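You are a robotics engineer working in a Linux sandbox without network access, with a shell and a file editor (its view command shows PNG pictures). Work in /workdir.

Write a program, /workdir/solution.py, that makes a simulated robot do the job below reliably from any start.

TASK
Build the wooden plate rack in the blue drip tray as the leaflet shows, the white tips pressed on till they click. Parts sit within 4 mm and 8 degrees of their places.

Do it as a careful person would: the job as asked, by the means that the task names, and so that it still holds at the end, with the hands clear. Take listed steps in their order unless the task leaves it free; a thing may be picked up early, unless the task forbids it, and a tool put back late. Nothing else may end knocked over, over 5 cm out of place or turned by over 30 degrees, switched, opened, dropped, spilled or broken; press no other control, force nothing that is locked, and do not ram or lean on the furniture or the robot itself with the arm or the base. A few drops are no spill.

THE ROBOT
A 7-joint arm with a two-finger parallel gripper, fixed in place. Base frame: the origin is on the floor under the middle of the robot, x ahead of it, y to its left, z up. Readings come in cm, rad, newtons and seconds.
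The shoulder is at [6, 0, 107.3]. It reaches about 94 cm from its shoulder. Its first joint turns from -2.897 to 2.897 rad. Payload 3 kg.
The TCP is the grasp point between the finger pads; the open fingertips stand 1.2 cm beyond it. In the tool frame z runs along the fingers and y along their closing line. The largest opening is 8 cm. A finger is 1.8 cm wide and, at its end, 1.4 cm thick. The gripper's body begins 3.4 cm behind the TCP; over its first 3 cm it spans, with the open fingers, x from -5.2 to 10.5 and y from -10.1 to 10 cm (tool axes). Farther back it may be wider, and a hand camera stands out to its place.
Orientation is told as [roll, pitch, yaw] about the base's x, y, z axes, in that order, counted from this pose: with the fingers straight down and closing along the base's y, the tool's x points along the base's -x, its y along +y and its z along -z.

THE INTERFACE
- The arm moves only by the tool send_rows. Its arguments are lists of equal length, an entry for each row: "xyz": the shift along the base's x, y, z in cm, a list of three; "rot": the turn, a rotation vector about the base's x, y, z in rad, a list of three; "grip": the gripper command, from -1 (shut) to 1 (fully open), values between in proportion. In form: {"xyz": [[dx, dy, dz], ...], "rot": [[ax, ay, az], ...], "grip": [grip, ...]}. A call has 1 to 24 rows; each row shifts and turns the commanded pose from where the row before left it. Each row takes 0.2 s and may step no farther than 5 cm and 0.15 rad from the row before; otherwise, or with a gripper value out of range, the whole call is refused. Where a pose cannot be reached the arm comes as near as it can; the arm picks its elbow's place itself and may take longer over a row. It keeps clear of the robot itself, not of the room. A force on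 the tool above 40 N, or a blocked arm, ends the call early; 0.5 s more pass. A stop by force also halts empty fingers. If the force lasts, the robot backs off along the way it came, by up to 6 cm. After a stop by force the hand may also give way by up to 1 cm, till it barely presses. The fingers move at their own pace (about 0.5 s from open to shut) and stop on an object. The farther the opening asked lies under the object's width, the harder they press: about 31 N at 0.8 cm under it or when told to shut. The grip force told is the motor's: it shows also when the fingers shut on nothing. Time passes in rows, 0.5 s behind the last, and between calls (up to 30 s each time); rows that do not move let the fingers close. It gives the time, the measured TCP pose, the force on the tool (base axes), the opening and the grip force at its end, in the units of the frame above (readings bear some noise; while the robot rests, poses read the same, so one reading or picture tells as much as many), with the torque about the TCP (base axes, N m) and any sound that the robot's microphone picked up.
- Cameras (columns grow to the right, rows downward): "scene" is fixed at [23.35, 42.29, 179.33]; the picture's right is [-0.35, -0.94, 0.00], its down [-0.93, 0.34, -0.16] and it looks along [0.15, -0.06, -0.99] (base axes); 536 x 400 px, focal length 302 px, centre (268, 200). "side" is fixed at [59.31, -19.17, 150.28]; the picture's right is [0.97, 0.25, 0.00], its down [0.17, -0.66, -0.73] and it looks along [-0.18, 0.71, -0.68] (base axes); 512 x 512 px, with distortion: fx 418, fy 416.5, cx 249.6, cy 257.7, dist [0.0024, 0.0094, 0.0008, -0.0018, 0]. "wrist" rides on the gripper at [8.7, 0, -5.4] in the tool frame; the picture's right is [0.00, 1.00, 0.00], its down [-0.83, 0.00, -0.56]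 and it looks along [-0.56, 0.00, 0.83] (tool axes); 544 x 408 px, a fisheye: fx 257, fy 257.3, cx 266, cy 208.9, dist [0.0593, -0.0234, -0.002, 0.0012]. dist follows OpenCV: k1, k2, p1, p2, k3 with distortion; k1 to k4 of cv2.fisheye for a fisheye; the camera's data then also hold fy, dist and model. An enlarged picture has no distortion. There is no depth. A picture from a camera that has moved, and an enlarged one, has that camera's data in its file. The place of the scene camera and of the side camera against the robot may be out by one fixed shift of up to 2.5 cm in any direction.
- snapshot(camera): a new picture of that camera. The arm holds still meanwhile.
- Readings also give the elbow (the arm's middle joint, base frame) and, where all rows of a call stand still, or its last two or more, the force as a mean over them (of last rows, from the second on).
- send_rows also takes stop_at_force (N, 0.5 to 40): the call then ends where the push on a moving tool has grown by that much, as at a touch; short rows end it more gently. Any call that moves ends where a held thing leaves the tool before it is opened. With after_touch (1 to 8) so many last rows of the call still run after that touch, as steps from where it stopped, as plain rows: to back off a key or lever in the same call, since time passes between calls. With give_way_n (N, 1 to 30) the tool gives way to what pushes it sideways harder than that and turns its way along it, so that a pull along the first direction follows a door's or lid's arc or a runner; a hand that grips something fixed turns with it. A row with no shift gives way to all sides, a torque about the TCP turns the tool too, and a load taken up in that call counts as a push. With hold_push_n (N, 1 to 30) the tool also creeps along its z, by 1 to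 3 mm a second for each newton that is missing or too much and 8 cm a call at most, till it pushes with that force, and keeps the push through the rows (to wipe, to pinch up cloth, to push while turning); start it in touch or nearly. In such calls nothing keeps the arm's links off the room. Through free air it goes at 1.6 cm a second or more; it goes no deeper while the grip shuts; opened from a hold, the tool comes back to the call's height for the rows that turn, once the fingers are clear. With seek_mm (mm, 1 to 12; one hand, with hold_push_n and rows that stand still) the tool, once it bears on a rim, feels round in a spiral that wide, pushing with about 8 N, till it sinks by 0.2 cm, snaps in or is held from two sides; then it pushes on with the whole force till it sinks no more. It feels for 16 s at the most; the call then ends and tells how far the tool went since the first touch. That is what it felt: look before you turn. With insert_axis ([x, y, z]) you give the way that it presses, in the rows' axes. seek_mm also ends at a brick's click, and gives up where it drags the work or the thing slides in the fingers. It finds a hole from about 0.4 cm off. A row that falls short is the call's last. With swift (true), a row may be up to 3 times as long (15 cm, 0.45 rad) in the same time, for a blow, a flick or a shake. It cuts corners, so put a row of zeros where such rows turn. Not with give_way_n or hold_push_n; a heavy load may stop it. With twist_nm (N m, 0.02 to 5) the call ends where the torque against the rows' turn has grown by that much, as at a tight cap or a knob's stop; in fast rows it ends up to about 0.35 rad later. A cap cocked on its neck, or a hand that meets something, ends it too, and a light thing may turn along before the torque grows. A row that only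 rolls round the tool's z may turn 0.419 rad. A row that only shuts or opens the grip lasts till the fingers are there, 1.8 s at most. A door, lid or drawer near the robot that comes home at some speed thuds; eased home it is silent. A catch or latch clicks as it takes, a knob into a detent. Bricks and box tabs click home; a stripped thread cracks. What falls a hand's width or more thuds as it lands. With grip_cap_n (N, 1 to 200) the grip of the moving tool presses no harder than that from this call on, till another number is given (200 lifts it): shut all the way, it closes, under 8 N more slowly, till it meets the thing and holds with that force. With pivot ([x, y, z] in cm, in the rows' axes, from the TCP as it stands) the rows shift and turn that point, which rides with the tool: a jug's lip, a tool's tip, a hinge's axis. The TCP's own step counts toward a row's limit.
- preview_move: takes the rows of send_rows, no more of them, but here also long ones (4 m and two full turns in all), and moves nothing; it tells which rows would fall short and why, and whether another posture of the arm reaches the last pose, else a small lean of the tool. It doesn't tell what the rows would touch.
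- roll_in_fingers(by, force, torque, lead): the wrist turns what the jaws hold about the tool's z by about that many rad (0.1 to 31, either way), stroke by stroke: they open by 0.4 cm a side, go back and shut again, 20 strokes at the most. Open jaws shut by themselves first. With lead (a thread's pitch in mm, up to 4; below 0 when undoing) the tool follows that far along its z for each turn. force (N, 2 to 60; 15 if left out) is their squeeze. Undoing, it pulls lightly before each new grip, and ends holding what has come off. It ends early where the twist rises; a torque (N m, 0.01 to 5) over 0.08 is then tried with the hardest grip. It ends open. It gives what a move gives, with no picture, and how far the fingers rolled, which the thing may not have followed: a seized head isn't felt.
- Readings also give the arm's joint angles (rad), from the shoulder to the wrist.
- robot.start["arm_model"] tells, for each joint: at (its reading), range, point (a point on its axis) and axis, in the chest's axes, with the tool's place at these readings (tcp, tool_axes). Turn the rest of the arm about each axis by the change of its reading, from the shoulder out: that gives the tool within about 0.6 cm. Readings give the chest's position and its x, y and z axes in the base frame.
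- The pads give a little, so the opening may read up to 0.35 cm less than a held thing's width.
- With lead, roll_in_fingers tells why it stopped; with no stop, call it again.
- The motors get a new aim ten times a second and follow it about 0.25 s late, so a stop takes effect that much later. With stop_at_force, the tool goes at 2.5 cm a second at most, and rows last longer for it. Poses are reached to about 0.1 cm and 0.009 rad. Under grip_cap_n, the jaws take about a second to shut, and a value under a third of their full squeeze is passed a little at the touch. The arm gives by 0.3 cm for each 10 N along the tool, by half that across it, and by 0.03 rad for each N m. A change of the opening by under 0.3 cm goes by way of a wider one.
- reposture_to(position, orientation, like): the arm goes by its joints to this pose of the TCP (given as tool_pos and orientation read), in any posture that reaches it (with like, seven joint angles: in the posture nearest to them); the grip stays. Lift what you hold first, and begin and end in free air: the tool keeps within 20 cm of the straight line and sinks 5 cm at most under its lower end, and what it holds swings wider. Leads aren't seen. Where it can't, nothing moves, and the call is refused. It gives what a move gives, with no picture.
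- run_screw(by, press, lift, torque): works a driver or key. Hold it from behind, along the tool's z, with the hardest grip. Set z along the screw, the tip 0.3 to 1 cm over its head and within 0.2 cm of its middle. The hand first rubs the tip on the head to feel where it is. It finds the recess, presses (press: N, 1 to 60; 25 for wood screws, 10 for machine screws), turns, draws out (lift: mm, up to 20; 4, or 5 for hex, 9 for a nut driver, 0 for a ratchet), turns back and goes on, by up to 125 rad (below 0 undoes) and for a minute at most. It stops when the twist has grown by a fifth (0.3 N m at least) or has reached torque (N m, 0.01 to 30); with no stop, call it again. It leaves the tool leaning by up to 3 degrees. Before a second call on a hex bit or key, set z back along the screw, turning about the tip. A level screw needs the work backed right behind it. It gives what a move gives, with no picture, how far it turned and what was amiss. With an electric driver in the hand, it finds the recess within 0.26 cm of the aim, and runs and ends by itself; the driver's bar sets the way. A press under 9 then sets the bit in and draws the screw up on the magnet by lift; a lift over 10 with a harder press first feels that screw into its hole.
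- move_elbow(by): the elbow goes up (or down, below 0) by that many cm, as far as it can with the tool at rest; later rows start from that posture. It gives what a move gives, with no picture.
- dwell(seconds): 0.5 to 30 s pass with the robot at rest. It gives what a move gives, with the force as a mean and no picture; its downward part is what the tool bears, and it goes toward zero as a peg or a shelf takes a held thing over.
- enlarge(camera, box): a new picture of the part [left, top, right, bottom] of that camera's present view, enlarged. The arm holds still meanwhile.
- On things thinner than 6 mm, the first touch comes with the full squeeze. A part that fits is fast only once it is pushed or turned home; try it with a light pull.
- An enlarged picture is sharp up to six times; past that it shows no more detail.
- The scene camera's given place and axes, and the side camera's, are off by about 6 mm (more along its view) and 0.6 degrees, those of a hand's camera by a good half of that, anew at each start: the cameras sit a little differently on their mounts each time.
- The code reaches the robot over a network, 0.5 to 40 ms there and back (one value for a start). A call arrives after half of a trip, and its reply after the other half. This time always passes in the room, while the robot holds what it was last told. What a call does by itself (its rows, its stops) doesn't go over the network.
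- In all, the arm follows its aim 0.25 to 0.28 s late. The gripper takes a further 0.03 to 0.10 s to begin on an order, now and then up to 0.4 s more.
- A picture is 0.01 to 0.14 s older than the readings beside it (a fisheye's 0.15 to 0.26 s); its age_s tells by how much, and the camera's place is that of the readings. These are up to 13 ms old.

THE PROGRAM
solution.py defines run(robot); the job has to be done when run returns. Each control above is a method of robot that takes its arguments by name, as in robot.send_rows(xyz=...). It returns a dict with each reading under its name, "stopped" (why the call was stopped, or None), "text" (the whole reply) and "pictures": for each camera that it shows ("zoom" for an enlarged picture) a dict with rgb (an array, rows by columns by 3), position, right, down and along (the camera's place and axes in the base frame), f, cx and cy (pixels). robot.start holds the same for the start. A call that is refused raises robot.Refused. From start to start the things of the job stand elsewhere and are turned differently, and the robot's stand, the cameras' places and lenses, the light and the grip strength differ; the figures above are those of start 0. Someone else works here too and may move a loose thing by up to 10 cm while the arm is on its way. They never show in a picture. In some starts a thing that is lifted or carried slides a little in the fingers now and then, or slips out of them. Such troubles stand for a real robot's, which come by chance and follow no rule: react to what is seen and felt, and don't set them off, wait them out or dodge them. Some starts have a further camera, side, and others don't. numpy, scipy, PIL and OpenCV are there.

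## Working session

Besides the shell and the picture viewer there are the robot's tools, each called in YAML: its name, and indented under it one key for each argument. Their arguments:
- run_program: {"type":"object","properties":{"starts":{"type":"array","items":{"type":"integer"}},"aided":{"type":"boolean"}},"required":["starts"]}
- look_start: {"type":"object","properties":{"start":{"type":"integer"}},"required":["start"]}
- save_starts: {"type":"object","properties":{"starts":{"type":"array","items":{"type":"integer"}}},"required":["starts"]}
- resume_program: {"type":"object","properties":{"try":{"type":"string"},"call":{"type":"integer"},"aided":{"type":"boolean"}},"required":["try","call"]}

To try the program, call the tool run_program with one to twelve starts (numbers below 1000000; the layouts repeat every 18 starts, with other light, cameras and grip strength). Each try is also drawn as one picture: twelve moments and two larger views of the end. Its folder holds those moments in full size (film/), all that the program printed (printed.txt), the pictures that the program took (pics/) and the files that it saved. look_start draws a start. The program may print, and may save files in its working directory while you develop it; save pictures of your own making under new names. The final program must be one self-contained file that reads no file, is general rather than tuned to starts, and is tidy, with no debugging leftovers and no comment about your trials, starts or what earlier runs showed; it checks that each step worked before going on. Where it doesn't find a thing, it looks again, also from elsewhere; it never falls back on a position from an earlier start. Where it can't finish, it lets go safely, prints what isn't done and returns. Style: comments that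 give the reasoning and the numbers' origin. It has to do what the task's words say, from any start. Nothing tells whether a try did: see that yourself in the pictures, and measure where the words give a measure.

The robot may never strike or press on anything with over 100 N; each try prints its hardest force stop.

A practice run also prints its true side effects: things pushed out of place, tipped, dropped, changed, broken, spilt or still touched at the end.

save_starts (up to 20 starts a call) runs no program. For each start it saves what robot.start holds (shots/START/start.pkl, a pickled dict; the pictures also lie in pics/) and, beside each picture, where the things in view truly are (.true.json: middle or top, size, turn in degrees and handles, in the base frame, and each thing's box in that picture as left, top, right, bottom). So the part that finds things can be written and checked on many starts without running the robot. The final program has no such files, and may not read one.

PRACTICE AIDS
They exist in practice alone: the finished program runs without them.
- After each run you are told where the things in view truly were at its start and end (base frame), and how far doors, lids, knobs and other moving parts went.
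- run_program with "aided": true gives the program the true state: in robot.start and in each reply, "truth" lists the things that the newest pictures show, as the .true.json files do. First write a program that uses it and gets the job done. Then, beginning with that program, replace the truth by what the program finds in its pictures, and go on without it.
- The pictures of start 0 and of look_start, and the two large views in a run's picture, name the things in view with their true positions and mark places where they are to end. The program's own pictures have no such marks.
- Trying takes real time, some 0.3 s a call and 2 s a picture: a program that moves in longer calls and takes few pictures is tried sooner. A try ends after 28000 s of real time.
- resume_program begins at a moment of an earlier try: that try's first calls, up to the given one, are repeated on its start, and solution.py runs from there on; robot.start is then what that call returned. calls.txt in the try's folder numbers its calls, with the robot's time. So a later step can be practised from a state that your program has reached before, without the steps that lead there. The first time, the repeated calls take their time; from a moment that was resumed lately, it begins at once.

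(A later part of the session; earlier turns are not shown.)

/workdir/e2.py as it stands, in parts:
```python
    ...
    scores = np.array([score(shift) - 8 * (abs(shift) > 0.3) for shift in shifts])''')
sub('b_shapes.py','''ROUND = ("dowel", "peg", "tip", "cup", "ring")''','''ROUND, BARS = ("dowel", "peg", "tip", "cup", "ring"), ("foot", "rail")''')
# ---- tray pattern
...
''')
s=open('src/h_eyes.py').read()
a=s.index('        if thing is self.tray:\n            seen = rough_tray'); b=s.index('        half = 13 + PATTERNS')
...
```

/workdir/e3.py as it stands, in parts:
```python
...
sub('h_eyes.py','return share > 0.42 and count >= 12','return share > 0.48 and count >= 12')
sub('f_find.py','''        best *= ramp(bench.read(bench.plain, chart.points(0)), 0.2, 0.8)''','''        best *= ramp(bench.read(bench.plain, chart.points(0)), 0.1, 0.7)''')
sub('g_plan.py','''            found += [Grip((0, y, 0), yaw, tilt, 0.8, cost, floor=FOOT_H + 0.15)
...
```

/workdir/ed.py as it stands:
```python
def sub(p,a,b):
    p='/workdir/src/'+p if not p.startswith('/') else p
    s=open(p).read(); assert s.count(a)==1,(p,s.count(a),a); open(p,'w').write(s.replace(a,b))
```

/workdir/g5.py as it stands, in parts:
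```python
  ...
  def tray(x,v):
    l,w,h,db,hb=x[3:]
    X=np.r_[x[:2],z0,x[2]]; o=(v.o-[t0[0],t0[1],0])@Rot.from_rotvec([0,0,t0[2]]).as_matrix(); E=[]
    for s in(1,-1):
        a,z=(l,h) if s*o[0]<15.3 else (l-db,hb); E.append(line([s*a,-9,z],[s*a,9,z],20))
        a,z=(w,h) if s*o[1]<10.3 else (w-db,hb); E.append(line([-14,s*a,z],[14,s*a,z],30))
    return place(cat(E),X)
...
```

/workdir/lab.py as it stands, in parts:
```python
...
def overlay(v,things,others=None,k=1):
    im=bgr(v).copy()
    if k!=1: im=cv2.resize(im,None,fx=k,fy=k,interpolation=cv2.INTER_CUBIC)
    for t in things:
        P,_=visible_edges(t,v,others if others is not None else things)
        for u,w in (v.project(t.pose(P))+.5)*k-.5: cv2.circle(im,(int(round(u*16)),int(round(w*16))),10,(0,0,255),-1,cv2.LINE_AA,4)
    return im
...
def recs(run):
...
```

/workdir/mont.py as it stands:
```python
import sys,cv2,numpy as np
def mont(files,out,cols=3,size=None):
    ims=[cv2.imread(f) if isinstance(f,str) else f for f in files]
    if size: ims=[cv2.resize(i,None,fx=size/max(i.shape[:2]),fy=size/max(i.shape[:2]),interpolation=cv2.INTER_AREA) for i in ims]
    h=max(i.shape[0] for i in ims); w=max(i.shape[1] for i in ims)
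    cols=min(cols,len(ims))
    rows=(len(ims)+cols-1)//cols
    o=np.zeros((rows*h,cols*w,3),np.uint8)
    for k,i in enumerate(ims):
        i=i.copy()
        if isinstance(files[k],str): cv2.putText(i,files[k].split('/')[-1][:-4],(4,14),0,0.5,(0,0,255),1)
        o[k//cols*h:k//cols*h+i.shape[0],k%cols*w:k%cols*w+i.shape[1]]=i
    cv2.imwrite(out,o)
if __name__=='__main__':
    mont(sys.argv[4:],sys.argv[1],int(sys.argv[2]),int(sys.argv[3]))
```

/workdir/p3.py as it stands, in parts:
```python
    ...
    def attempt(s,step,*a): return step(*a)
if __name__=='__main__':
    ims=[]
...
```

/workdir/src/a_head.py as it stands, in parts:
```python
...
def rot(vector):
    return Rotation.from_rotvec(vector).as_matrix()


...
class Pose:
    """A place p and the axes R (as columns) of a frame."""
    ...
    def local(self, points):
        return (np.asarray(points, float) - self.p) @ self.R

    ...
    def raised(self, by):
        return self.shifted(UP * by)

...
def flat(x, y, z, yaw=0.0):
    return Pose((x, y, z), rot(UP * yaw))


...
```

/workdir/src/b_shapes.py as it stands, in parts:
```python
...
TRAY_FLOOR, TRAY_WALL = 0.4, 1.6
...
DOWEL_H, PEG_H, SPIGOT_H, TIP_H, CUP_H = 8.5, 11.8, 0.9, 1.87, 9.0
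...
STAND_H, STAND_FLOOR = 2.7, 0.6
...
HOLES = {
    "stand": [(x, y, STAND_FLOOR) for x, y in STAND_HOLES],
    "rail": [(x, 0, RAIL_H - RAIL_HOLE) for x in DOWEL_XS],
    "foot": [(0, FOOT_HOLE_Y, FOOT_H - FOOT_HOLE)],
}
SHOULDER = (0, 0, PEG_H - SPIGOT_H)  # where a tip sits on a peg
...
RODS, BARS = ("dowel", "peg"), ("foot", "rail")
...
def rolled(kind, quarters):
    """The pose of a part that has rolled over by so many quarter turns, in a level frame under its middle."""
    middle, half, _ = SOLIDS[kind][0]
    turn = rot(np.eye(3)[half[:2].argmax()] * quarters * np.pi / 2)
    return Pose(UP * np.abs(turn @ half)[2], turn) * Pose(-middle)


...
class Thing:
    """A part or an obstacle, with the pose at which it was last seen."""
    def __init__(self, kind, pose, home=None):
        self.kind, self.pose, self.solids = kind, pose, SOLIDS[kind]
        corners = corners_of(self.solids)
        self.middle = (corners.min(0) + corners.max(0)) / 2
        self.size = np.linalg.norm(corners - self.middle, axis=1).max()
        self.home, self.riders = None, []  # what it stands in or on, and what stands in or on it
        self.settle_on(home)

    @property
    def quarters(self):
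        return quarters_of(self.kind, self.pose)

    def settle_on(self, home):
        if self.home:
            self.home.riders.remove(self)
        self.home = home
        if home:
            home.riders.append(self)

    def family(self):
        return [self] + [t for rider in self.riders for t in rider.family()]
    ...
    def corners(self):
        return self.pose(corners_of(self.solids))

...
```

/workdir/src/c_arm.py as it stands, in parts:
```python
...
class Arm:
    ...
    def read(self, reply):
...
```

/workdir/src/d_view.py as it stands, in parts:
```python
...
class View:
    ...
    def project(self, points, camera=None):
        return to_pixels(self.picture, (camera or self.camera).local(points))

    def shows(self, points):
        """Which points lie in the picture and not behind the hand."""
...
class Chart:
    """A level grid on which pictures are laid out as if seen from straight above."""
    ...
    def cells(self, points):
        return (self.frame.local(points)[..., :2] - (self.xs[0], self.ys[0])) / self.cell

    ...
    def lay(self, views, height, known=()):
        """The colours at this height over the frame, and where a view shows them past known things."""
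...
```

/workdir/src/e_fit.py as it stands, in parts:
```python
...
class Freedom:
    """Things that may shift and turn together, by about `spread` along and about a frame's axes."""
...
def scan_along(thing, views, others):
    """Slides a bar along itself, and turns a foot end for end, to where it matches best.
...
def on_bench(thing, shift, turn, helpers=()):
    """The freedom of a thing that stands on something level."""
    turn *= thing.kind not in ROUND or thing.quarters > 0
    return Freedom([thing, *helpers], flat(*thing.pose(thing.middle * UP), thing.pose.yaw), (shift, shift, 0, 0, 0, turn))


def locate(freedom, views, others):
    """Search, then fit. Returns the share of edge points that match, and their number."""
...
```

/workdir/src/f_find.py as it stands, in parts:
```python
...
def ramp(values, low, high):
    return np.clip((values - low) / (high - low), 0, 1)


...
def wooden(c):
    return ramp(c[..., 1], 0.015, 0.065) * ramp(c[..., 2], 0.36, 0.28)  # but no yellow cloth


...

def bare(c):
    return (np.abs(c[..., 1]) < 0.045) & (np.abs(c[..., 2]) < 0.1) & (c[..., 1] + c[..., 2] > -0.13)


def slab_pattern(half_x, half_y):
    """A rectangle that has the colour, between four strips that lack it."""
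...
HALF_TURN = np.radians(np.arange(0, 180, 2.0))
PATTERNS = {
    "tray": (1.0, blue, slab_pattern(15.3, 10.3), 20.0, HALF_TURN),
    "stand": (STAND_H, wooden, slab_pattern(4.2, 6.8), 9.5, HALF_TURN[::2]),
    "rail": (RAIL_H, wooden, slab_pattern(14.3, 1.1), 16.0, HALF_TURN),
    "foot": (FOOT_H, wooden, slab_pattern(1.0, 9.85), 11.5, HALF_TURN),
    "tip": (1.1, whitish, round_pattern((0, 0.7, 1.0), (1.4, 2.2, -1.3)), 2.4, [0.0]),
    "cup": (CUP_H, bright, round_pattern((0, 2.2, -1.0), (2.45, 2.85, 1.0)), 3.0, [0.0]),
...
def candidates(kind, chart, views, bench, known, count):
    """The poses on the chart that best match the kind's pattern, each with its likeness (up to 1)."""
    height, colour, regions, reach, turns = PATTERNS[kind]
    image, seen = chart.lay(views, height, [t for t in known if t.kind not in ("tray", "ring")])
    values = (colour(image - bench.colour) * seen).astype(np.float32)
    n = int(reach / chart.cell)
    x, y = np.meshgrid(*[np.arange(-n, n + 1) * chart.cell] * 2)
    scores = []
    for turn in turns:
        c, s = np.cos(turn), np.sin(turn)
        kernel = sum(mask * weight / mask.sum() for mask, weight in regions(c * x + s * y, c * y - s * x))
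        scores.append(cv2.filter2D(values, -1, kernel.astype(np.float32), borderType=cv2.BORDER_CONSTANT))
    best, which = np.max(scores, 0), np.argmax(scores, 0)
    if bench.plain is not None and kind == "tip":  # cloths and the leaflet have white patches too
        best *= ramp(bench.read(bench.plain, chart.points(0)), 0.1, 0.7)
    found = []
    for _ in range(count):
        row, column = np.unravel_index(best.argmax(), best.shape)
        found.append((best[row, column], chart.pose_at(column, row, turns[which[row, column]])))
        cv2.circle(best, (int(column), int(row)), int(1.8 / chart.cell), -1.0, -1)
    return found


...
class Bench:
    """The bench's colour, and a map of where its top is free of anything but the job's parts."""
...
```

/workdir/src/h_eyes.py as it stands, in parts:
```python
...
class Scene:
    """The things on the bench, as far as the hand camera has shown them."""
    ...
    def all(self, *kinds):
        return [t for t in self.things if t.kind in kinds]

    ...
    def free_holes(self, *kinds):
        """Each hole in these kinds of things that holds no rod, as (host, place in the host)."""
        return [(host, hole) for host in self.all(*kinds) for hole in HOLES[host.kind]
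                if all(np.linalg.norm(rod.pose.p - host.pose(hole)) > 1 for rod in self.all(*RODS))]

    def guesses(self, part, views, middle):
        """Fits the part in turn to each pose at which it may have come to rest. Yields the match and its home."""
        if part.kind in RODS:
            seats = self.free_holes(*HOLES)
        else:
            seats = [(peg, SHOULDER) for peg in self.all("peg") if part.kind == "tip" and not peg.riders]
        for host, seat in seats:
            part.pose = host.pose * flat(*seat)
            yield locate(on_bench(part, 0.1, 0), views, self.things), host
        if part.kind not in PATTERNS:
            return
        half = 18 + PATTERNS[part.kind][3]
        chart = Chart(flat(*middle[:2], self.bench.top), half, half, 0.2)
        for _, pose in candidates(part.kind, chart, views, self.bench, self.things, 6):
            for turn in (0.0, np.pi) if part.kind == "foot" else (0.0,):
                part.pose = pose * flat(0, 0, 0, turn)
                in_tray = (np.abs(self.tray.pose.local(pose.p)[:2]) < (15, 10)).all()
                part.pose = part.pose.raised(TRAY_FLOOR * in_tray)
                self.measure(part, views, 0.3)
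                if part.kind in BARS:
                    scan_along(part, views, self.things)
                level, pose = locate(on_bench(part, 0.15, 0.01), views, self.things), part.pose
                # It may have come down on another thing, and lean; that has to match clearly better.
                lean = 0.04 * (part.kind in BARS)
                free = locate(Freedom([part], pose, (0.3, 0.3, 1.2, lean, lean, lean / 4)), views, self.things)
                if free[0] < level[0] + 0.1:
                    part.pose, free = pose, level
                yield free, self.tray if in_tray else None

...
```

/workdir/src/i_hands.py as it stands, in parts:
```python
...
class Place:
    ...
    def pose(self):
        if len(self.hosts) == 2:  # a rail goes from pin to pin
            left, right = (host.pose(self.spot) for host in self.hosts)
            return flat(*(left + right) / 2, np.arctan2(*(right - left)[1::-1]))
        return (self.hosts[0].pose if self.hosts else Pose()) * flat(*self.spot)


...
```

```bash
cd /workdir; for s in 1 17; do grep -v "scan\|att " runs/021_start$s/notes.txt | sed -n '/z.way/,$p' | cut -c1-120; grep "att " runs/021_start$s/notes.txt | head -8; done
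```

```text
 46 z.way -0.25 1.10 2.00
 52 touch 0.03 (0.20 1.20 1.00)
 53 rest 0.03 (-1.40 -0.10 0.00)
 55 press (-0.20 0.80 3.10)
 56 roll rail 0 (1.30 0.10 5.60) [0.030 0.013]
 58 roll rail 1 (0.20 0.90 -0.70) [-0.079 -0.12]
 60 roll rail 2 (0.40 -0.30 -0.30) [-0.033 -0.13]
 69 refit rail 3 [20.55 50.55 75.13]
 69 RESULT rail (0.25 0.50 4 0) 0 -> 3 1.14
 69 z.way -0.25 1.00 2.20
 75 touch -0.02 (-0.40 -0.20 0.50)
 76 rest -0.02 (-0.30 0.00 0.10)
 78 roll rail 0 (1.10 0.20 4.70) [0.14 -0.082]
 80 roll rail 1 (-0.30 0.20 0.00) [-0.036 -0.47]
 82 roll rail 2 (-3.10 -5.80 8.50) [-0.33 -0.80]
 91 refit rail 2 [21.29 51.35 75.03]
 91 RESULT rail (0.25 0.50 4 1) 3 -> 2 1.08
 91 z.way -0.39 1.10 2.00
 97 touch -0.01 (-0.50 -0.40 1.50)
 98 rest -0.01 (-0.40 -0.20 -0.10)
100 press (-1.70 0.60 1.40)
101 roll rail 0 (1.70 -0.40 4.30) [0.002 -0.021]
103 roll rail 1 (-0.60 0.20 -0.20) [-0.081 -0.18]
105 roll rail 2 (0.20 -0.50 -0.10) [-0.075 -0.089]
114 refit rail 3 [22.27 52.28 75.13]
114 RESULT rail (0.40 0.60 5 0) 2 -> 3 1.36
114 z.way -0.12 1.00 2.20
119 touch -0.02 (-0.30 -0.30 -1.00)
120 rest -0.02 (0.40 0.10 -0.10)
122 press (2.80 1.00 1.90)
123 roll rail 0 (-0.40 0.90 2.40) [-0.026 -0.037]
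125 roll rail 1 (-0.40 1.40 0.20) [-0.021 -0.18]
127 roll rail 2 (-0.40 0.20 0.40) [-0.099 -0.24]
136 refit rail 0 [23.22 53.08 75.03]
136 RESULT rail (0.12 0.30 5 0) 3 -> 0 1.23
136 z.way -0.25 1.10 2.00
142 touch -0.00 (0.70 -0.10 -0.30)
143 rest -0.00 (0.10 0.90 0.20)
145 press (0.60 -1.00 5.80)
146 roll rail 0 (-0.10 0.60 3.60) [-0.006 0.001]
148 roll rail 1 (0.00 0.90 -0.70) [-0.029 -0.18]
150 roll rail 2 (-0.10 0.80 -0.60) [-0.027 -0.16]
159 refit rail 3 [24.12 54.19 75.13]
159 RESULT rail (0.25 0.30 8 0) 0 -> 3 1.42
159 z.way -0.30 1.00 2.20
164 touch -0.03 (0.20 0.80 0.40)
165 rest -0.02 (0.00 -0.40 -0.20)
167 press (0.30 1.00 3.40)
168 roll rail 0 (-0.30 -0.10 -0.80) [-0.075 -0.17]
170 roll rail 1 (0.70 0.30 0.50) [-0.029 -0.049]
172 roll rail 2 (-0.10 0.00 0.00) [-0.046 -0.097]
181 refit rail 3 [24.38 54.27 75.13]
181 RESULT rail (0.30 0.90 4 0) 3 -> 3 -0.24
 69   att 0 0 0.33 1044.00 -77.75
 69   att 1 1 0.62 843.00 186.20
 69   att 2 2 0.45 692.00 37.57
 69   att 3 3 0.66 968.00 250.30
 69   att 0 0 0.33 1045.00 -78.28
 69   att 1 1 0.62 841.00 183.87
 69   att 2 2 0.46 691.00 39.58
 69   att 3 3 0.66 968.00 249.99
 88 z.way -0.25 1.00 2.40
 93 touch -0.02 (0.00 -0.20 0.00)
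 94 rest -0.01 (0.30 -0.30 0.60)
 96 press (-0.10 -0.90 2.80)
 97 roll foot 0 (2.40 0.20 4.50) [-0.029 -0.041]
 99 roll foot 1 (0.60 0.50 -0.80) [-0.056 -0.20]
101 roll foot 2 (-0.20 0.00 -0.30) [-0.058 -0.15]
110 refit foot 1 [42.77 34.90 75.07]
110 RESULT foot (0.25 0.50 4 0) 0 -> 1 1.15
110 z.way -0.25 1.20 2.00
115 touch 0.00 (0.40 -0.40 -0.10)
116 rest 0.01 (0.70 0.20 -0.10)
118 roll foot 0 (-0.80 0.50 3.00) [-0.18 -0.013]
120 roll foot 1 (0.20 -1.00 0.50) [-0.075 -0.048]
122 roll foot 2 (1.00 1.10 6.80) [-0.38 -0.79]
131 refit foot 0 [41.68 34.07 75.27]
131 RESULT foot (0.25 0.50 4 1) 1 -> 0 1.38
131 z.way -0.39 1.00 2.40
136 touch -0.08 (0.00 0.00 0.60)
137 rest -0.05 (-0.10 -0.40 0.20)
139 press (0.30 0.30 5.30)
140 roll foot 0 (0.60 1.30 4.40) [0.085 -0.11]
142 roll foot 1 (-0.20 -0.50 0.70) [-0.013 -0.29]
144 roll foot 2 (0.30 -0.20 0.90) [-0.020 -0.29]
153 refit foot 1 [42.59 34.76 75.07]
153 RESULT foot (0.40 0.60 5 0) 0 -> 1 1.15
153 z.way -0.12 1.20 2.00
159 touch -0.05 (0.10 -0.20 0.20)
160 rest -0.04 (0.00 -0.40 0.80)
162 press (0.40 -0.80 4.00)
163 roll foot 0 (-1.10 -0.60 3.70) [-0.093 -0.049]
165 roll foot 1 (0.00 -0.30 -0.20) [-0.031 -0.23]
167 roll foot 2 (0.30 0.90 0.60) [-0.037 -0.23]
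176 refit foot 0 [41.28 33.94 75.27]
176 RESULT foot (0.12 0.30 5 0) 1 -> 0 1.54
176 z.way -0.25 1.00 2.40
182 touch -0.06 (0.20 0.60 0.00)
183 rest -0.05 (0.10 -0.70 -0.40)
185 press (-0.40 2.10 5.90)
186 roll foot 0 (0.80 -0.10 4.00) [0.15 -0.14]
188 roll foot 1 (-0.80 0.00 0.60) [0.090 -0.29]
190 roll foot 2 (0.70 0.80 -0.30) [0.058 -0.33]
199 refit foot 1 [42.09 34.44 75.07]
199 RESULT foot (0.25 0.30 8 0) 0 -> 1 0.95
199 z.way -0.30 1.20 2.00
204 touch -0.03 (0.10 -1.10 1.10)
205 rest -0.03 (-0.80 0.40 0.70)
207 press (0.40 -0.30 1.90)
208 roll foot 0 (1.30 -0.30 1.50) [-0.050 -0.049]
210 roll foot 1 (0.40 0.50 0.70) [-0.008 -0.22]
212 roll foot 2 (0.60 0.00 0.40) [-0.076 -0.14]
221 refit foot 1 [41.75 34.25 75.07]
221 RESULT foot (0.30 0.90 4 0) 1 -> 1 0.39
110   att 0 0 0.31 668.00 -62.03
110   att 1 1 0.67 581.00 157.95
110   att 3 3 0.53 642.00 85.51
110   att 0 0 0.31 669.00 -60.60
110   att 1 1 0.67 581.00 157.41
110   att 3 3 0.54 642.00 87.55
131   att 0 0 0.58 614.00 110.25
131   att 1 1 0.32 540.00 -41.15
```

```bash
cd /workdir; grep -H "thud" runs/01[89]_start*/notes.txt runs/017_start8/notes.txt | cut -c1-120 | head -20; for r in 018_start38 018_start43 019_start39 019_start52 019_start61; do python3 - $r <<'E'
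import sys,re
exec(open('/workdir/lab.py').read())
r=sys.argv[1]; n=int([l for l in open(f'/workdir/runs/{r}/notes.txt') if 'slipped' in l][0].split()[0])
R=recs(r); m=max(k for k in R if k<n); v,K,h=R[m]
print(r,n,m,v.tool.p)
E
done; sed -n 30,36p runs/019_start39/calls.txt; ls runs/019_start39/film
```

```text
runs/018_start43/notes.txt:104    extra {'heard': 'thud, thud'}
runs/017_start8/notes.txt:137    extra {'heard': 'thud'}
runs/017_start8/notes.txt:155    extra {'heard': 'thud'}
runs/017_start8/notes.txt:173    extra {'heard': 'thud'}
runs/017_start8/notes.txt:211    extra {'heard': 'thud'}
runs/017_start8/notes.txt:230    extra {'heard': 'thud'}
runs/017_start8/notes.txt:248    extra {'heard': 'thud'}
runs/017_start8/notes.txt:267    extra {'heard': 'thud'}
runs/017_start8/notes.txt:329    extra {'heard': 'thud'}
runs/017_start8/notes.txt:347    extra {'heard': 'thud'}
runs/017_start8/notes.txt:365    extra {'heard': 'thud'}
018_start38 33 29 [30.14 61.27 80.4 ]
018_start43 104 98 [50.06 15.94 78.39]
019_start39 34 29 [38.78 71.32 80.35]
019_start52 56 52 [60.4  19.44 80.48]
019_start61 127 121 [67.44 41.93 85.37]
30 103.5 s send_rows
31 105.0 s send_rows
32 106.6 s send_rows
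33 107.7 s send_rows
34 109.6 s send_rows
35 111.0 s send_rows
36 112.7 s send_rows
00_0s.png
01_37s.png
02_100s.png
03_157s.png
04_207s.png
05_264s.png
06_315s.png
07_394s.png
08_490s.png
09_609s.png
10_756s.png
11_924s.png
```

```bash
cd /workdir; grep "DROP" runs/017_start8/notes.txt; R=runs/017_start8; F=$(grep DROP $R/notes.txt | awk '{print $1}' | while read n; do ls $R/o0*.jpg | awk -v n=$n -F'/o' '{k=substr($2,1,4)+0; if(k>n && c<1){print $0; c++}}'; done); python3 mont.py /tmp/m.png 4 460 $F
```

```text
137 DROP dowel 13 [60.06 57.23 88.91]
155 DROP dowel 7 [56.19 37.40 89.05]
173 DROP dowel 6 [28.35 70.95 88.88]
211 DROP dowel 9 [43.56 70.39 88.89]
230 DROP dowel 16 [54.98 52.10 88.85]
248 DROP dowel 8 [56.43 36.80 89.04]
267 DROP dowel 7 [60.88 32.83 88.80]
287 DROP dowel 7 [32.63 72.41 88.65]
329 DROP peg 7 [33.44 67.64 88.90]
347 DROP peg 9 [54.90 42.59 88.86]
365 DROP tip 10 [34.64 62.23 88.91]
```

View /tmp/m.png

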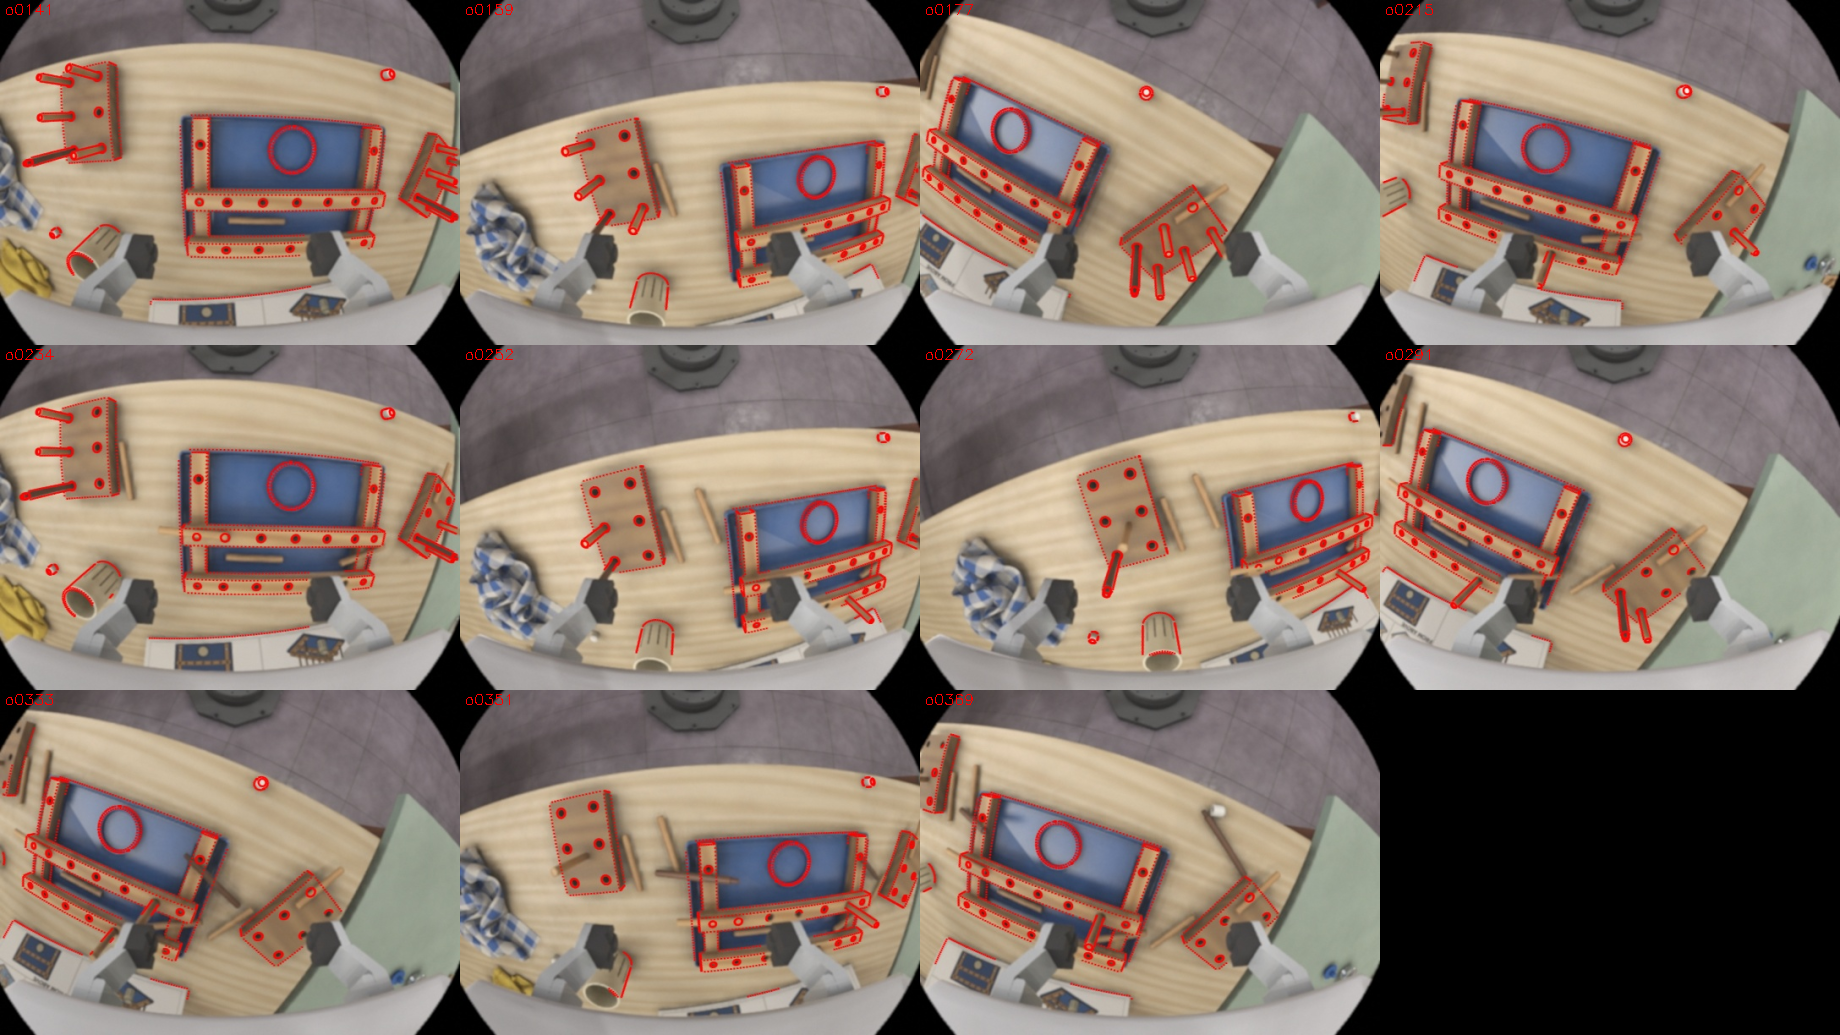

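```bash
cd /workdir; cat > t18.py <<'E'
from lab import *
def note(*a): pass
ims=[]
for run,ns in (('017_start8',(159,177,252,291,333,369)),('019_start61',(131,))):
    R=recs(run); keys=sorted(R); V0=[R[n][0] for n in keys[:6]]
    for n in ns:
        i=keys.index(n); V=[R[k][0] for k in keys[i:i+3]]; K=R[n][1]; tray=K[0]; bench=Bench(R[keys[8]][1][0],V0)
        c=V[0].camera; mid=c.p-c.R[:,2]*(c.p[2]-tray.pose.p[2])/c.R[2,2]
        ch=Chart(flat(*mid),16,16,.15); im,seen=ch.lay(V,1.0,[t for t in K if t.kind not in('tray','ring','stand')]); c=im-bench.colour
        f=lambda a,lo,hi:cv2.cvtColor((ramp(a,lo,hi)*255*seen).astype(np.uint8),cv2.COLOR_GRAY2BGR)
        ims+=[f(c[...,0],-1,.25),f(c[...,1],-.05,.25),f(c[...,2],-.1,.4),f(wooden(c)*ramp(c[...,0],-.45,-.25),0,1)]
        S=[t for t in K if t.kind=='stand']; p=np.rint(ch.cells(min(S,key=lambda t:np.linalg.norm(t.pose.p-mid)).pose((0,2.5,2.7)))).astype(int).clip(0,212); print(run,n,'stand',c[p[1],p[0]])
mont(ims,'/tmp/m.png',8)
E
python3 t18.py
```

```text
017_start8 159 stand [-0.088  0.067  0.055]
017_start8 177 stand [-0.21   0.077  0.069]
017_start8 252 stand [-0.075  0.068  0.05 ]
017_start8 291 stand [-0.178  0.076  0.07 ]
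017_start8 333 stand [-0.222  0.077  0.069]
017_start8 369 stand [-0.123  0.077  0.068]
019_start61 131 stand [-0.31   0.081  0.062]
```

View /tmp/m.png

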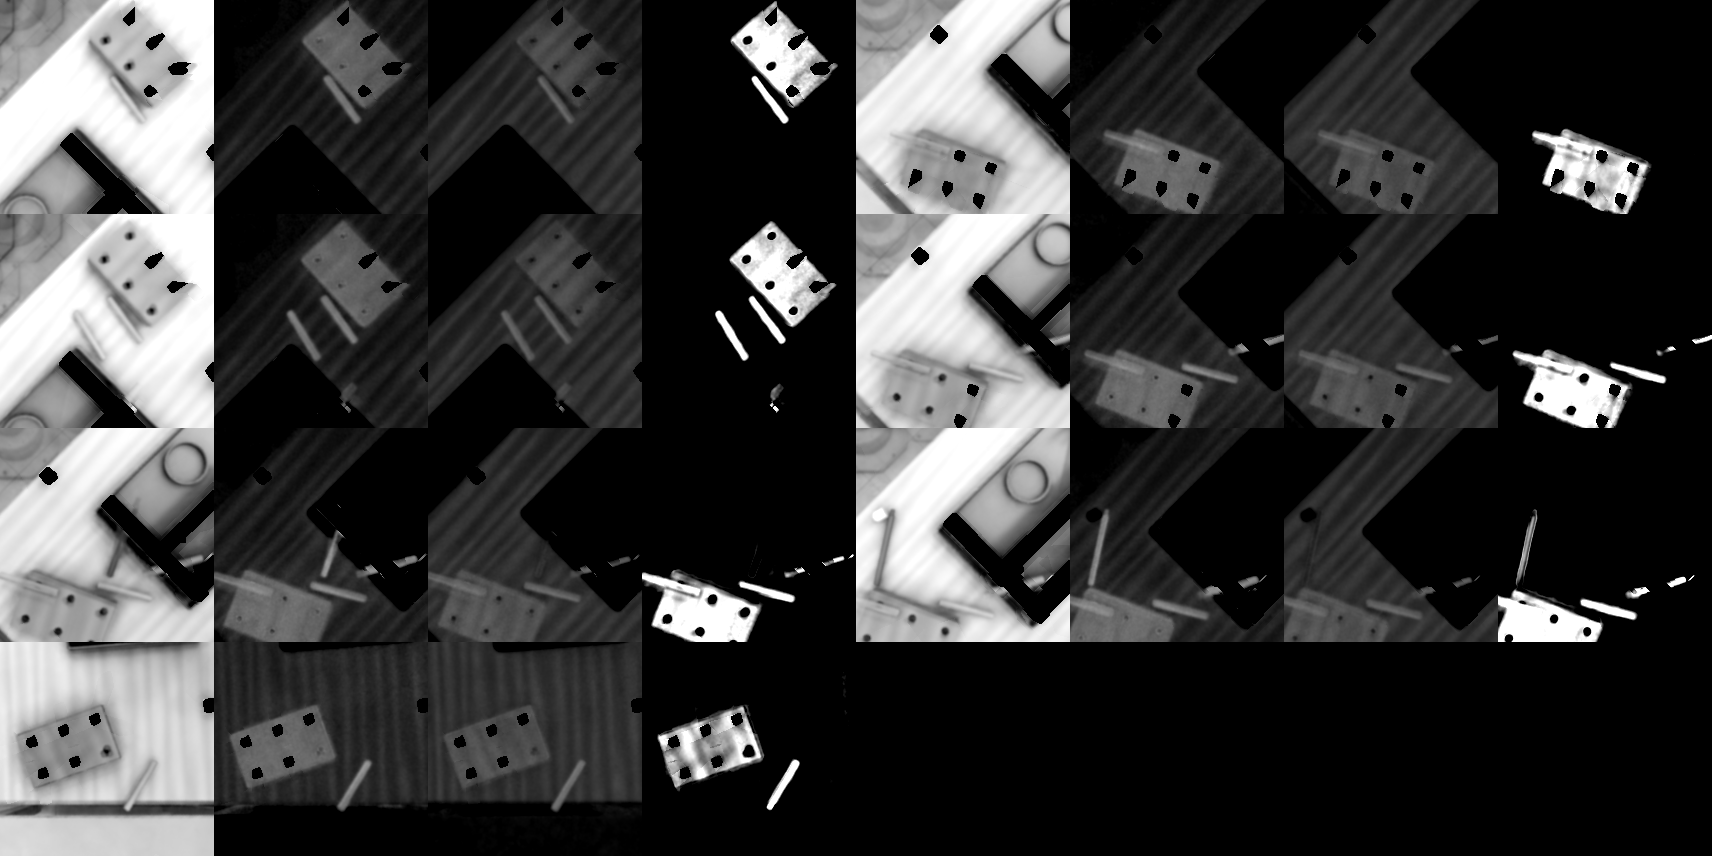

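```bash
cd /workdir; cat > e_.py <<'E'
from ed import sub
# ---- finder
sub('f_find.py','''def bare(c):''','''def pale_wood(c):
    """A dowel is far redder and yellower than the bench, and a little brighter and yellower than a stand."""
    return np.clip(2 * c[..., 0] + 8 * (c[..., 1] + c[..., 2]), 0, 1.8) * (c[..., 2] < 0.3)


def bare(c):''')
sub('f_find.py','''    "tip": (1.1, whitish,''','''    "dowel": (0.5, pale_wood, slab_pattern(0.49, DOWEL_H / 2), 6.0, HALF_TURN[::2]),  # these two as they lie
    "peg": (0.5, wooden, slab_pattern(0.49, PEG_H / 2), 7.6, HALF_TURN[::2]),
    "tip": (1.1, whitish,''')
sub('f_find.py','''found.append((best[row, column], chart''','''found.append((min(best[row, column], 1.0), chart''')
sub('b_shapes.py','''    def settle_on(self, home):''','''    @property
    def centre(self):
        return self.pose(self.solids[0][0])

    def settle_on(self, home):''')
s=open('src/h_eyes.py').read()
a=s.index('    def guesses(self')
s=s[:a]+'''    def resting_poses(self, part, views, middle):
        """Where a fallen part's pattern shows round a point. Yields (likeness, quarters, is level, pose)."""
        kind, half = part.kind, 16 + PATTERNS[part.kind][3]
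        sides = {"foot": (0, 1, 3), "rail": (0, 1, 2, 3), "dowel": (1, 5), "peg": (1, 5)}.get(kind, (0,))
        sizes = np.abs(rolled(kind, sides[0]).R @ part.solids[0][1])
        known = [t for t in self.things if kind != "dowel" or t.kind != "stand"]
        # It lies on the bench or on a stand, or has come down with one end on something.
        for rise in (0.0, 0.7, 1.4, 2.1, STAND_H) if kind in RODS + BARS else (0.0,):
            chart = Chart(flat(*middle[:2], self.bench.top + rise), half, half, 0.2)
            level = rise in (0, STAND_H)
            lean = np.eye(3)[sizes[:2].argmin()] * np.arcsin(rise / sizes.max())
            for likeness, ground in candidates(kind, chart, views, self.bench, known, 3):
                ground = ground.raised(TRAY_FLOOR * (rise == 0 and self.in_tray(ground.p)))
                for side, sign in itertools.product(sides, (0,) if level else (-1, 1)):
                    yield likeness, side, level, ground * Pose(R=rot(sign * lean)) * rolled(kind, side)

    def in_tray(self, point):
        return (np.abs(self.tray.pose.local(point)[:2]) < (15, 10)).all()

    def settle(self, part, views, level):
        """Fits a fallen part closely. A level one may turn out to lean, if that matches clearly better."""
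        if part.kind in BARS:
            scan_along(part, views, self.things)
        match, pose = locate(on_bench(part, 0.15, 0.01), views, self.things), part.pose
        if part.kind not in RODS + BARS:
            return match
        axis, turn = pose.R[:, part.solids[0][1].argmax()], 0.4 / part.size
        frame = flat(*part.centre, np.arctan2(axis[1], axis[0]))
        for spread in ((0.1, 0.2, 0.5, 0, turn, 0), (0.2, 0.2, 0.2, 0.1 * (part.kind in BARS), turn / 4, turn / 2)):
            freedom = Freedom([part], frame, spread)
            free, frame = locate(freedom, views, self.things), freedom.frame
        if free[0] - 0.08 > match[0] - 0.08 * (not level):
            return free[0] - 0.08, free[1]
        part.pose = pose
        return match[0] - 0.08 * (not level), match[1]

    def guesses(self, part, views, middle):
        """Fits the part in turn to each way in which it may have come to rest. Yields the match and its home."""
        if part.kind in RODS:
            seats = self.free_holes(*HOLES)
        else:
            seats = [(peg, SHOULDER) for peg in self.all("peg") if part.kind == "tip" and not peg.riders]
        for host, seat in seats:
            part.pose = host.pose * flat(*seat)
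            yield locate(on_bench(part, 0.1, 0), views, self.things), host
        best = {}  # for each side that may be up, level and leaning: the merit and the pose
        for likeness, side, level, pose in self.resting_poses(part, views, middle):
            merit = best.get((side, level), (0.1,))[0]
            if likeness > merit:
                part.pose = pose
                share, _ = locate(on_bench(part, 0.3, 0.25 / part.size), views, self.things)
                if likeness * share > merit:
                    best[side, level] = likeness * share, part.pose
        for (_, level), (merit, part.pose) in best.items():
            note("  start", _, level, merit, part.centre)
            if merit > 0.5 * max(merit for merit, _ in best.values()):
                yield self.settle(part, views, level), self.tray if self.in_tray(part.centre) else None

    def seek(self, part, views, middle):
        """Sets a lost part to where these views of the bench round a point show it. True if they do."""
        last, best = part.pose, (5.0, None, None)
        for (share, count), home in self.guesses(part, views, middle):
            note("guess", share, count, part.quarters, part.centre, part.pose.R[2])
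            # Each edge point that matches speaks for a guess, and each that doesn't against it.
            evidence = (share - 0.4) * count
            if evidence > best[0] and share > 0.45:
                best = evidence, part.pose, home
        part.pose = best[1] or last
        part.settle_on(best[2])
        return bool(best[1])
'''
open('src/h_eyes.py','w').write(s)
E
python3 e_.py; sed -i 's/"dowel": (1, 5), "peg": (1, 5)}/"dowel": (1,), "peg": (1, 3)}/' src/h_eyes.py
cat > t19.py <<'E'
from lab import *
VERB=len(sys.argv)>1
def note(*a):
    if VERB and a[0]!='scan' and (a[0]!='guess' or a[1]>.3): print(*[np.round(x,2) if not isinstance(x,(str,bool)) else x for x in a])
def mk(R,n):
    keys=sorted(R); i=keys.index(n); V=[R[k][0] for k in keys[i:i+3]]; K=R[n][1]
    sc=Scene.__new__(Scene); sc.things=K; sc.tray=K[0]; sc.bench=Bench(R[keys[10]][1][0],[R[k][0] for k in keys[:6]]); sc.bench.top=K[0].pose.p[2]
    return sc,V
if __name__=='__main__':
  ims=[]
  for run,L in (('019_start52',[(60,'foot')]),('019_start61',[(131,'dowel')]),('018_start38',[(37,'foot')]),('018_start43',[(108,'rail')]),
    ('017_start8',[(141,'dowel'),(159,'dowel'),(177,'dowel'),(215,'dowel'),(234,'dowel'),(252,'dowel'),(272,'dowel'),(291,'dowel'),(333,'peg'),(351,'peg')])):
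    R=recs(run); extra=[]
    for n,kind in L:
        sc,V=mk(R,n); c=V[0].camera; mid=c.p-c.R[:,2]*(c.p[2]-sc.bench.top)/c.R[2,2]
        sc.things+=extra
        part=Thing(kind,Pose()); t0=time.time(); ok=sc.seek(part,V,mid)
        print(run,n,ok,part.quarters,part.centre,part.pose.R[2],round(time.time()-t0))
        if ok: extra.append(part)
        v=max(V,key=lambda v:v.shows(part.corners()).sum()); im=overlay(v,[part] if ok else [],sc.things,2); u=np.clip(v.project(part.centre if ok else mid)*2,190,(1088-190,816-190)).astype(int)
        ims.append(im[u[1]-190:u[1]+190,u[0]-190:u[0]+190])
  mont(ims,'/tmp/m.png',5)
E
OMP_NUM_THREADS=1 python3 t19.py v 2>&1 | cut -c1-130
```

```text
Traceback (most recent call last):
  File "/workdir/t19.py", line 17, in <module>
    part=Thing(kind,Pose()); t0=time.time(); ok=sc.seek(part,V,mid)
                                                ~~~~~~~^^^^^^^^^^^^
  File "<string>", line 1446, in seek
  File "<string>", line 1439, in guesses
NameError: name 'note' is not defined. Did you mean: 'None'?
```

View /tmp/m.png

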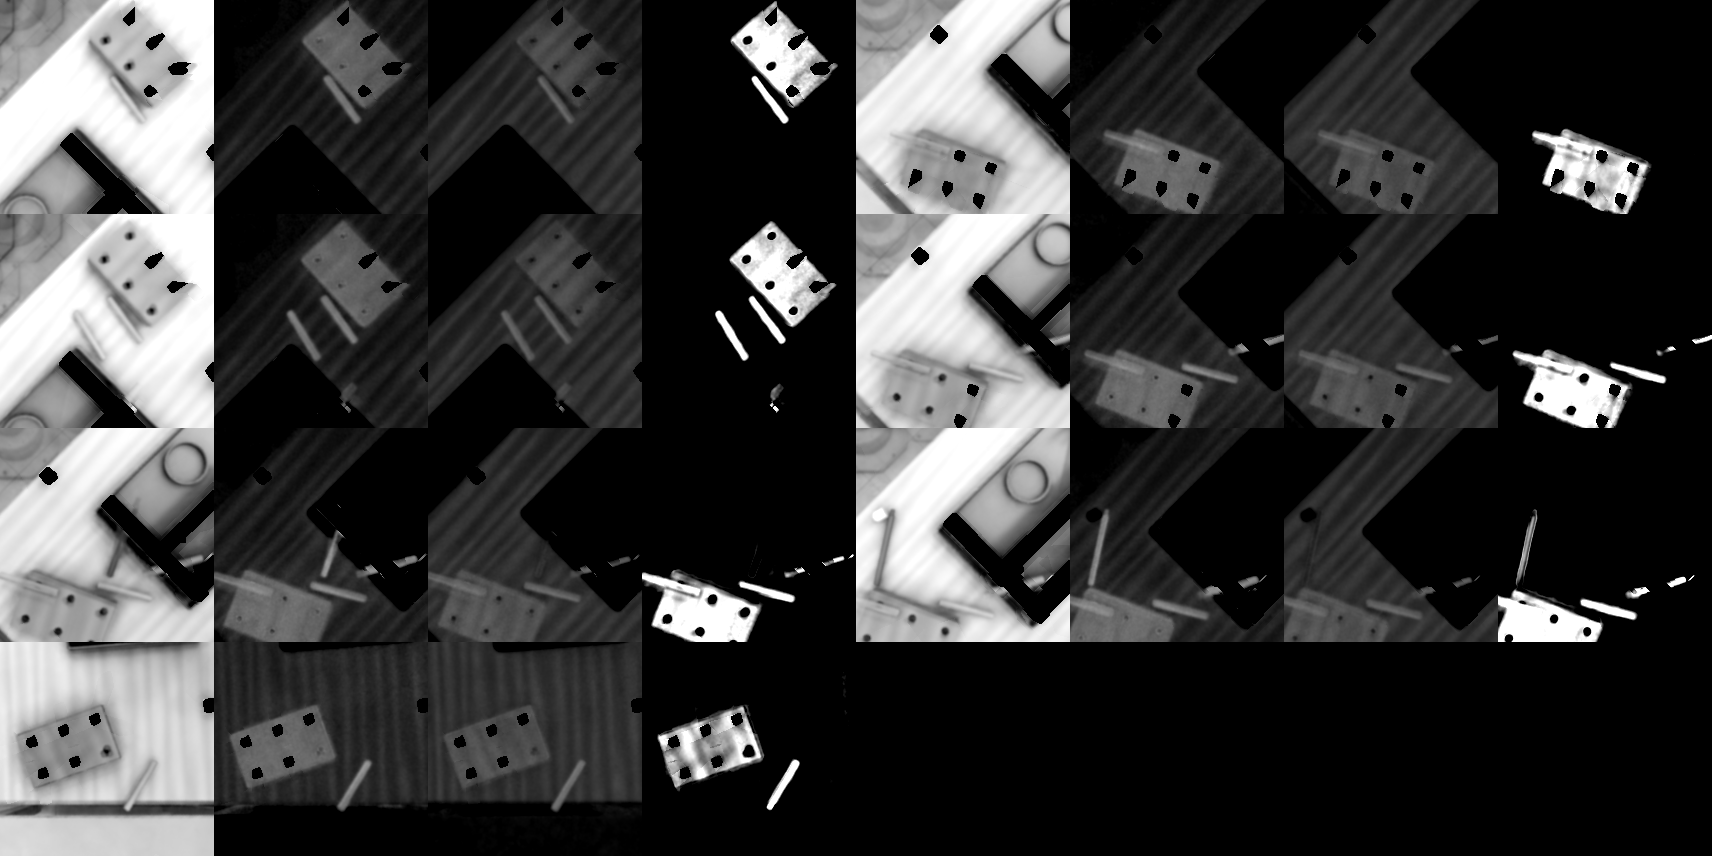

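```bash
cd /workdir; sed -i 's/^def mk(R,n):/import lab; lab.note=note\ndef mk(R,n):/' t19.py; OMP_NUM_THREADS=1 python3 t19.py v 2>&1 | cut -c1-130
```

```text
  start 0 True 0.25 [58.66 16.74 75.21]
  start 1 True 0.47 [58.76 16.92 75.01]
guess 0.5 710.0 1 [58.76 16.92 75.01] [-1.  0.  0.]
  start 3 True 0.67 [58.76 16.91 75.01]
guess 0.71 713.0 3 [58.76 16.91 75.01] [ 1.  0. -0.]
  start 0 False 0.23 [58.74 16.7  75.91]
  start 1 False 0.39 [58.77 16.92 75.71]
guess 0.44 710.0 1 [58.76 16.93 75.12] [-1.   -0.    0.02]
  start 3 False 0.48 [58.75 16.88 75.71]
guess 0.63 713.0 3 [58.76 16.92 75.03] [ 1.   -0.   -0.01]
019_start52 60 True 3 [58.757 16.91  75.01 ] [ 1.  0. -0.] 35
  start 1 True 0.67 [72.9  47.18 74.48]
guess 0.67 285.0 1 [72.9  47.18 74.48] [0. 1. 0.]
  start 1 False 0.48 [72.79 47.   75.17]
guess 0.61 285.0 1 [72.92 47.15 74.46] [ 0.    1.   -0.06]
019_start61 131 True 1 [72.896 47.176 74.477] [0. 1. 0.] 3
  start 0 True 0.39 [29.98 60.74 75.16]
guess 0.49 762.0 0 [29.99 60.75 75.16] [0. 0. 1.]
  start 1 True 0.25 [29.9  60.92 74.96]
  start 3 True 0.26 [29.74 60.77 74.96]
  start 0 False 0.29 [30.1  60.57 75.86]
guess 0.36 762.0 0 [29.98 60.62 75.39] [-0.02  0.06  1.  ]
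  start 1 False 0.26 [29.98 60.57 75.66]
  start 3 False 0.26 [29.86 60.68 75.66]
018_start38 37 True 0 [29.994 60.746 75.159] [0. 0. 1.] 49
018_start43 108 False 0 [0. 0. 1.] [0. 0. 1.] 12
guess 0.34 103.0 0 [47.07 69.8  81.33] [0. 0. 1.]
  start 1 True 0.16 [57.72 28.79 74.49]
guess 0.47 51.0 1 [57.76 28.5  74.22] [-0.    1.    0.01]
  start 1 False 0.24 [61.93 30.96 75.87]
guess 0.51 35.0 1 [61.85 30.71 75.39] [-0.    0.96  0.29]
017_start8 141 False 0 [0.   0.   4.25] [0. 0. 1.] 2
  start 1 True 0.65 [59.45 36.44 74.49]
guess 0.64 264.0 1 [59.46 36.45 74.49] [-0.  1.  0.]
  start 1 False 0.44 [59.4  36.56 75.19]
guess 0.57 264.0 1 [59.48 36.51 74.57] [-0.    1.   -0.07]
017_start8 159 True 1 [59.459 36.454 74.493] [-0.  1.  0.] 3
  start 1 True 0.66 [20.77 72.19 77.19]
guess 0.66 285.0 1 [20.77 72.19 77.19] [0. 1. 0.]
  start 1 False 0.58 [20.43 72.5  75.87]
guess 0.54 118.0 1 [20.5  72.51 76.11] [-0.    0.96 -0.28]
017_start8 177 True 1 [20.77  72.186 77.193] [0. 1. 0.] 3
guess 0.4 33.0 0 [59.45 31.6  78.85] [0. 0. 1.]
  start 1 True 0.4 [42.01 69.18 77.19]
guess 0.5 280.0 1 [42.01 69.16 77.19] [0. 1. 0.]
  start 1 False 0.45 [21.1  77.7  75.19]
017_start8 215 True 1 [42.014 69.165 77.193] [0. 1. 0.] 3
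guess 0.36 17.0 0 [20.21 77.11 78.85] [0. 0. 1.]
  start 1 True 0.31 [54.87 58.46 74.89]
guess 0.59 306.0 1 [54.87 58.45 74.89] [0. 1. 0.]
  start 1 False 0.21 [58.32 32.16 76.53]
017_start8 234 True 1 [54.869 58.451 74.893] [0. 1. 0.] 3
  start 1 True 0.65 [53.94 38.91 74.49]
guess 0.65 264.0 1 [53.93 38.91 74.49] [0. 1. 0.]
  start 1 False 0.44 [53.98 38.94 75.19]
guess 0.57 264.0 1 [53.93 38.91 74.5 ] [0. 1. 0.]
017_start8 252 True 1 [53.935 38.912 74.493] [0. 1. 0.] 3
  start 1 True 0.53 [58.75 27.03 74.49]
guess 0.83 33.0 1 [58.75 27.03 74.49] [0. 1. 0.]
  start 1 False 0.56 [60.35 28.73 75.19]
guess 0.8 12.0 1 [60.32 28.69 75.19] [ 0.    0.99 -0.16]
017_start8 272 True 1 [58.746 27.031 74.493] [0. 1. 0.] 2
  start 1 True 0.67 [34.95 73.75 74.49]
guess 0.68 264.0 1 [34.95 73.75 74.49] [0. 1. 0.]
  start 1 False 0.49 [35.   73.6  75.19]
guess 0.5 264.0 1 [35.09 73.76 74.66] [ 0.    0.99 -0.11]
017_start8 291 True 1 [34.951 73.749 74.493] [0. 1. 0.] 3
  start 1 True 0.27 [33.79 66.7  77.19]
guess 0.43 449.0 1 [33.79 66.7  77.19] [0. 1. 0.]
  start 3 True 0.23 [34.28 67.31 74.49]
guess 0.47 243.0 1 [34.29 67.3  74.49] [ 0. -1. -0.]
  start 1 False 0.32 [34.11 66.37 76.55]
guess 0.58 466.0 1 [34.14 66.38 76.3 ] [0.   0.93 0.37]
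  start 3 False 0.31 [34.14 66.33 76.55]
guess 0.53 408.0 1 [34.16 66.33 76.31] [ 0.   -0.93 -0.37]
017_start8 333 True 1 [34.145 66.379 76.297] [0.    0.93  0.367] 6
guess 0.37 30.0 0 [29.79 80.71 80.05] [0. 0. 1.]
guess 0.58 8.0 0 [25.11 78.87 80.05] [0. 0. 1.]
  start 1 True 0.18 [54.73 43.68 77.19]
guess 0.32 449.0 1 [54.73 43.68 77.19] [-0.  1.  0.]
  start 3 True 0.2 [55.15 43.2  77.19]
guess 0.41 449.0 1 [55.07 43.22 78.35] [ 0.   -1.    0.09]
  start 1 False 0.23 [54.74 43.72 76.55]
guess 0.43 410.0 1 [54.81 43.63 76.63] [ 0.    0.89 -0.45]
  start 3 False 0.27 [54.79 43.66 76.55]
guess 0.54 472.0 1 [54.79 43.65 76.61] [ 0.   -0.9   0.43]
017_start8 351 True 1 [54.794 43.652 76.609] [ 0.    -0.905  0.426] 6
```

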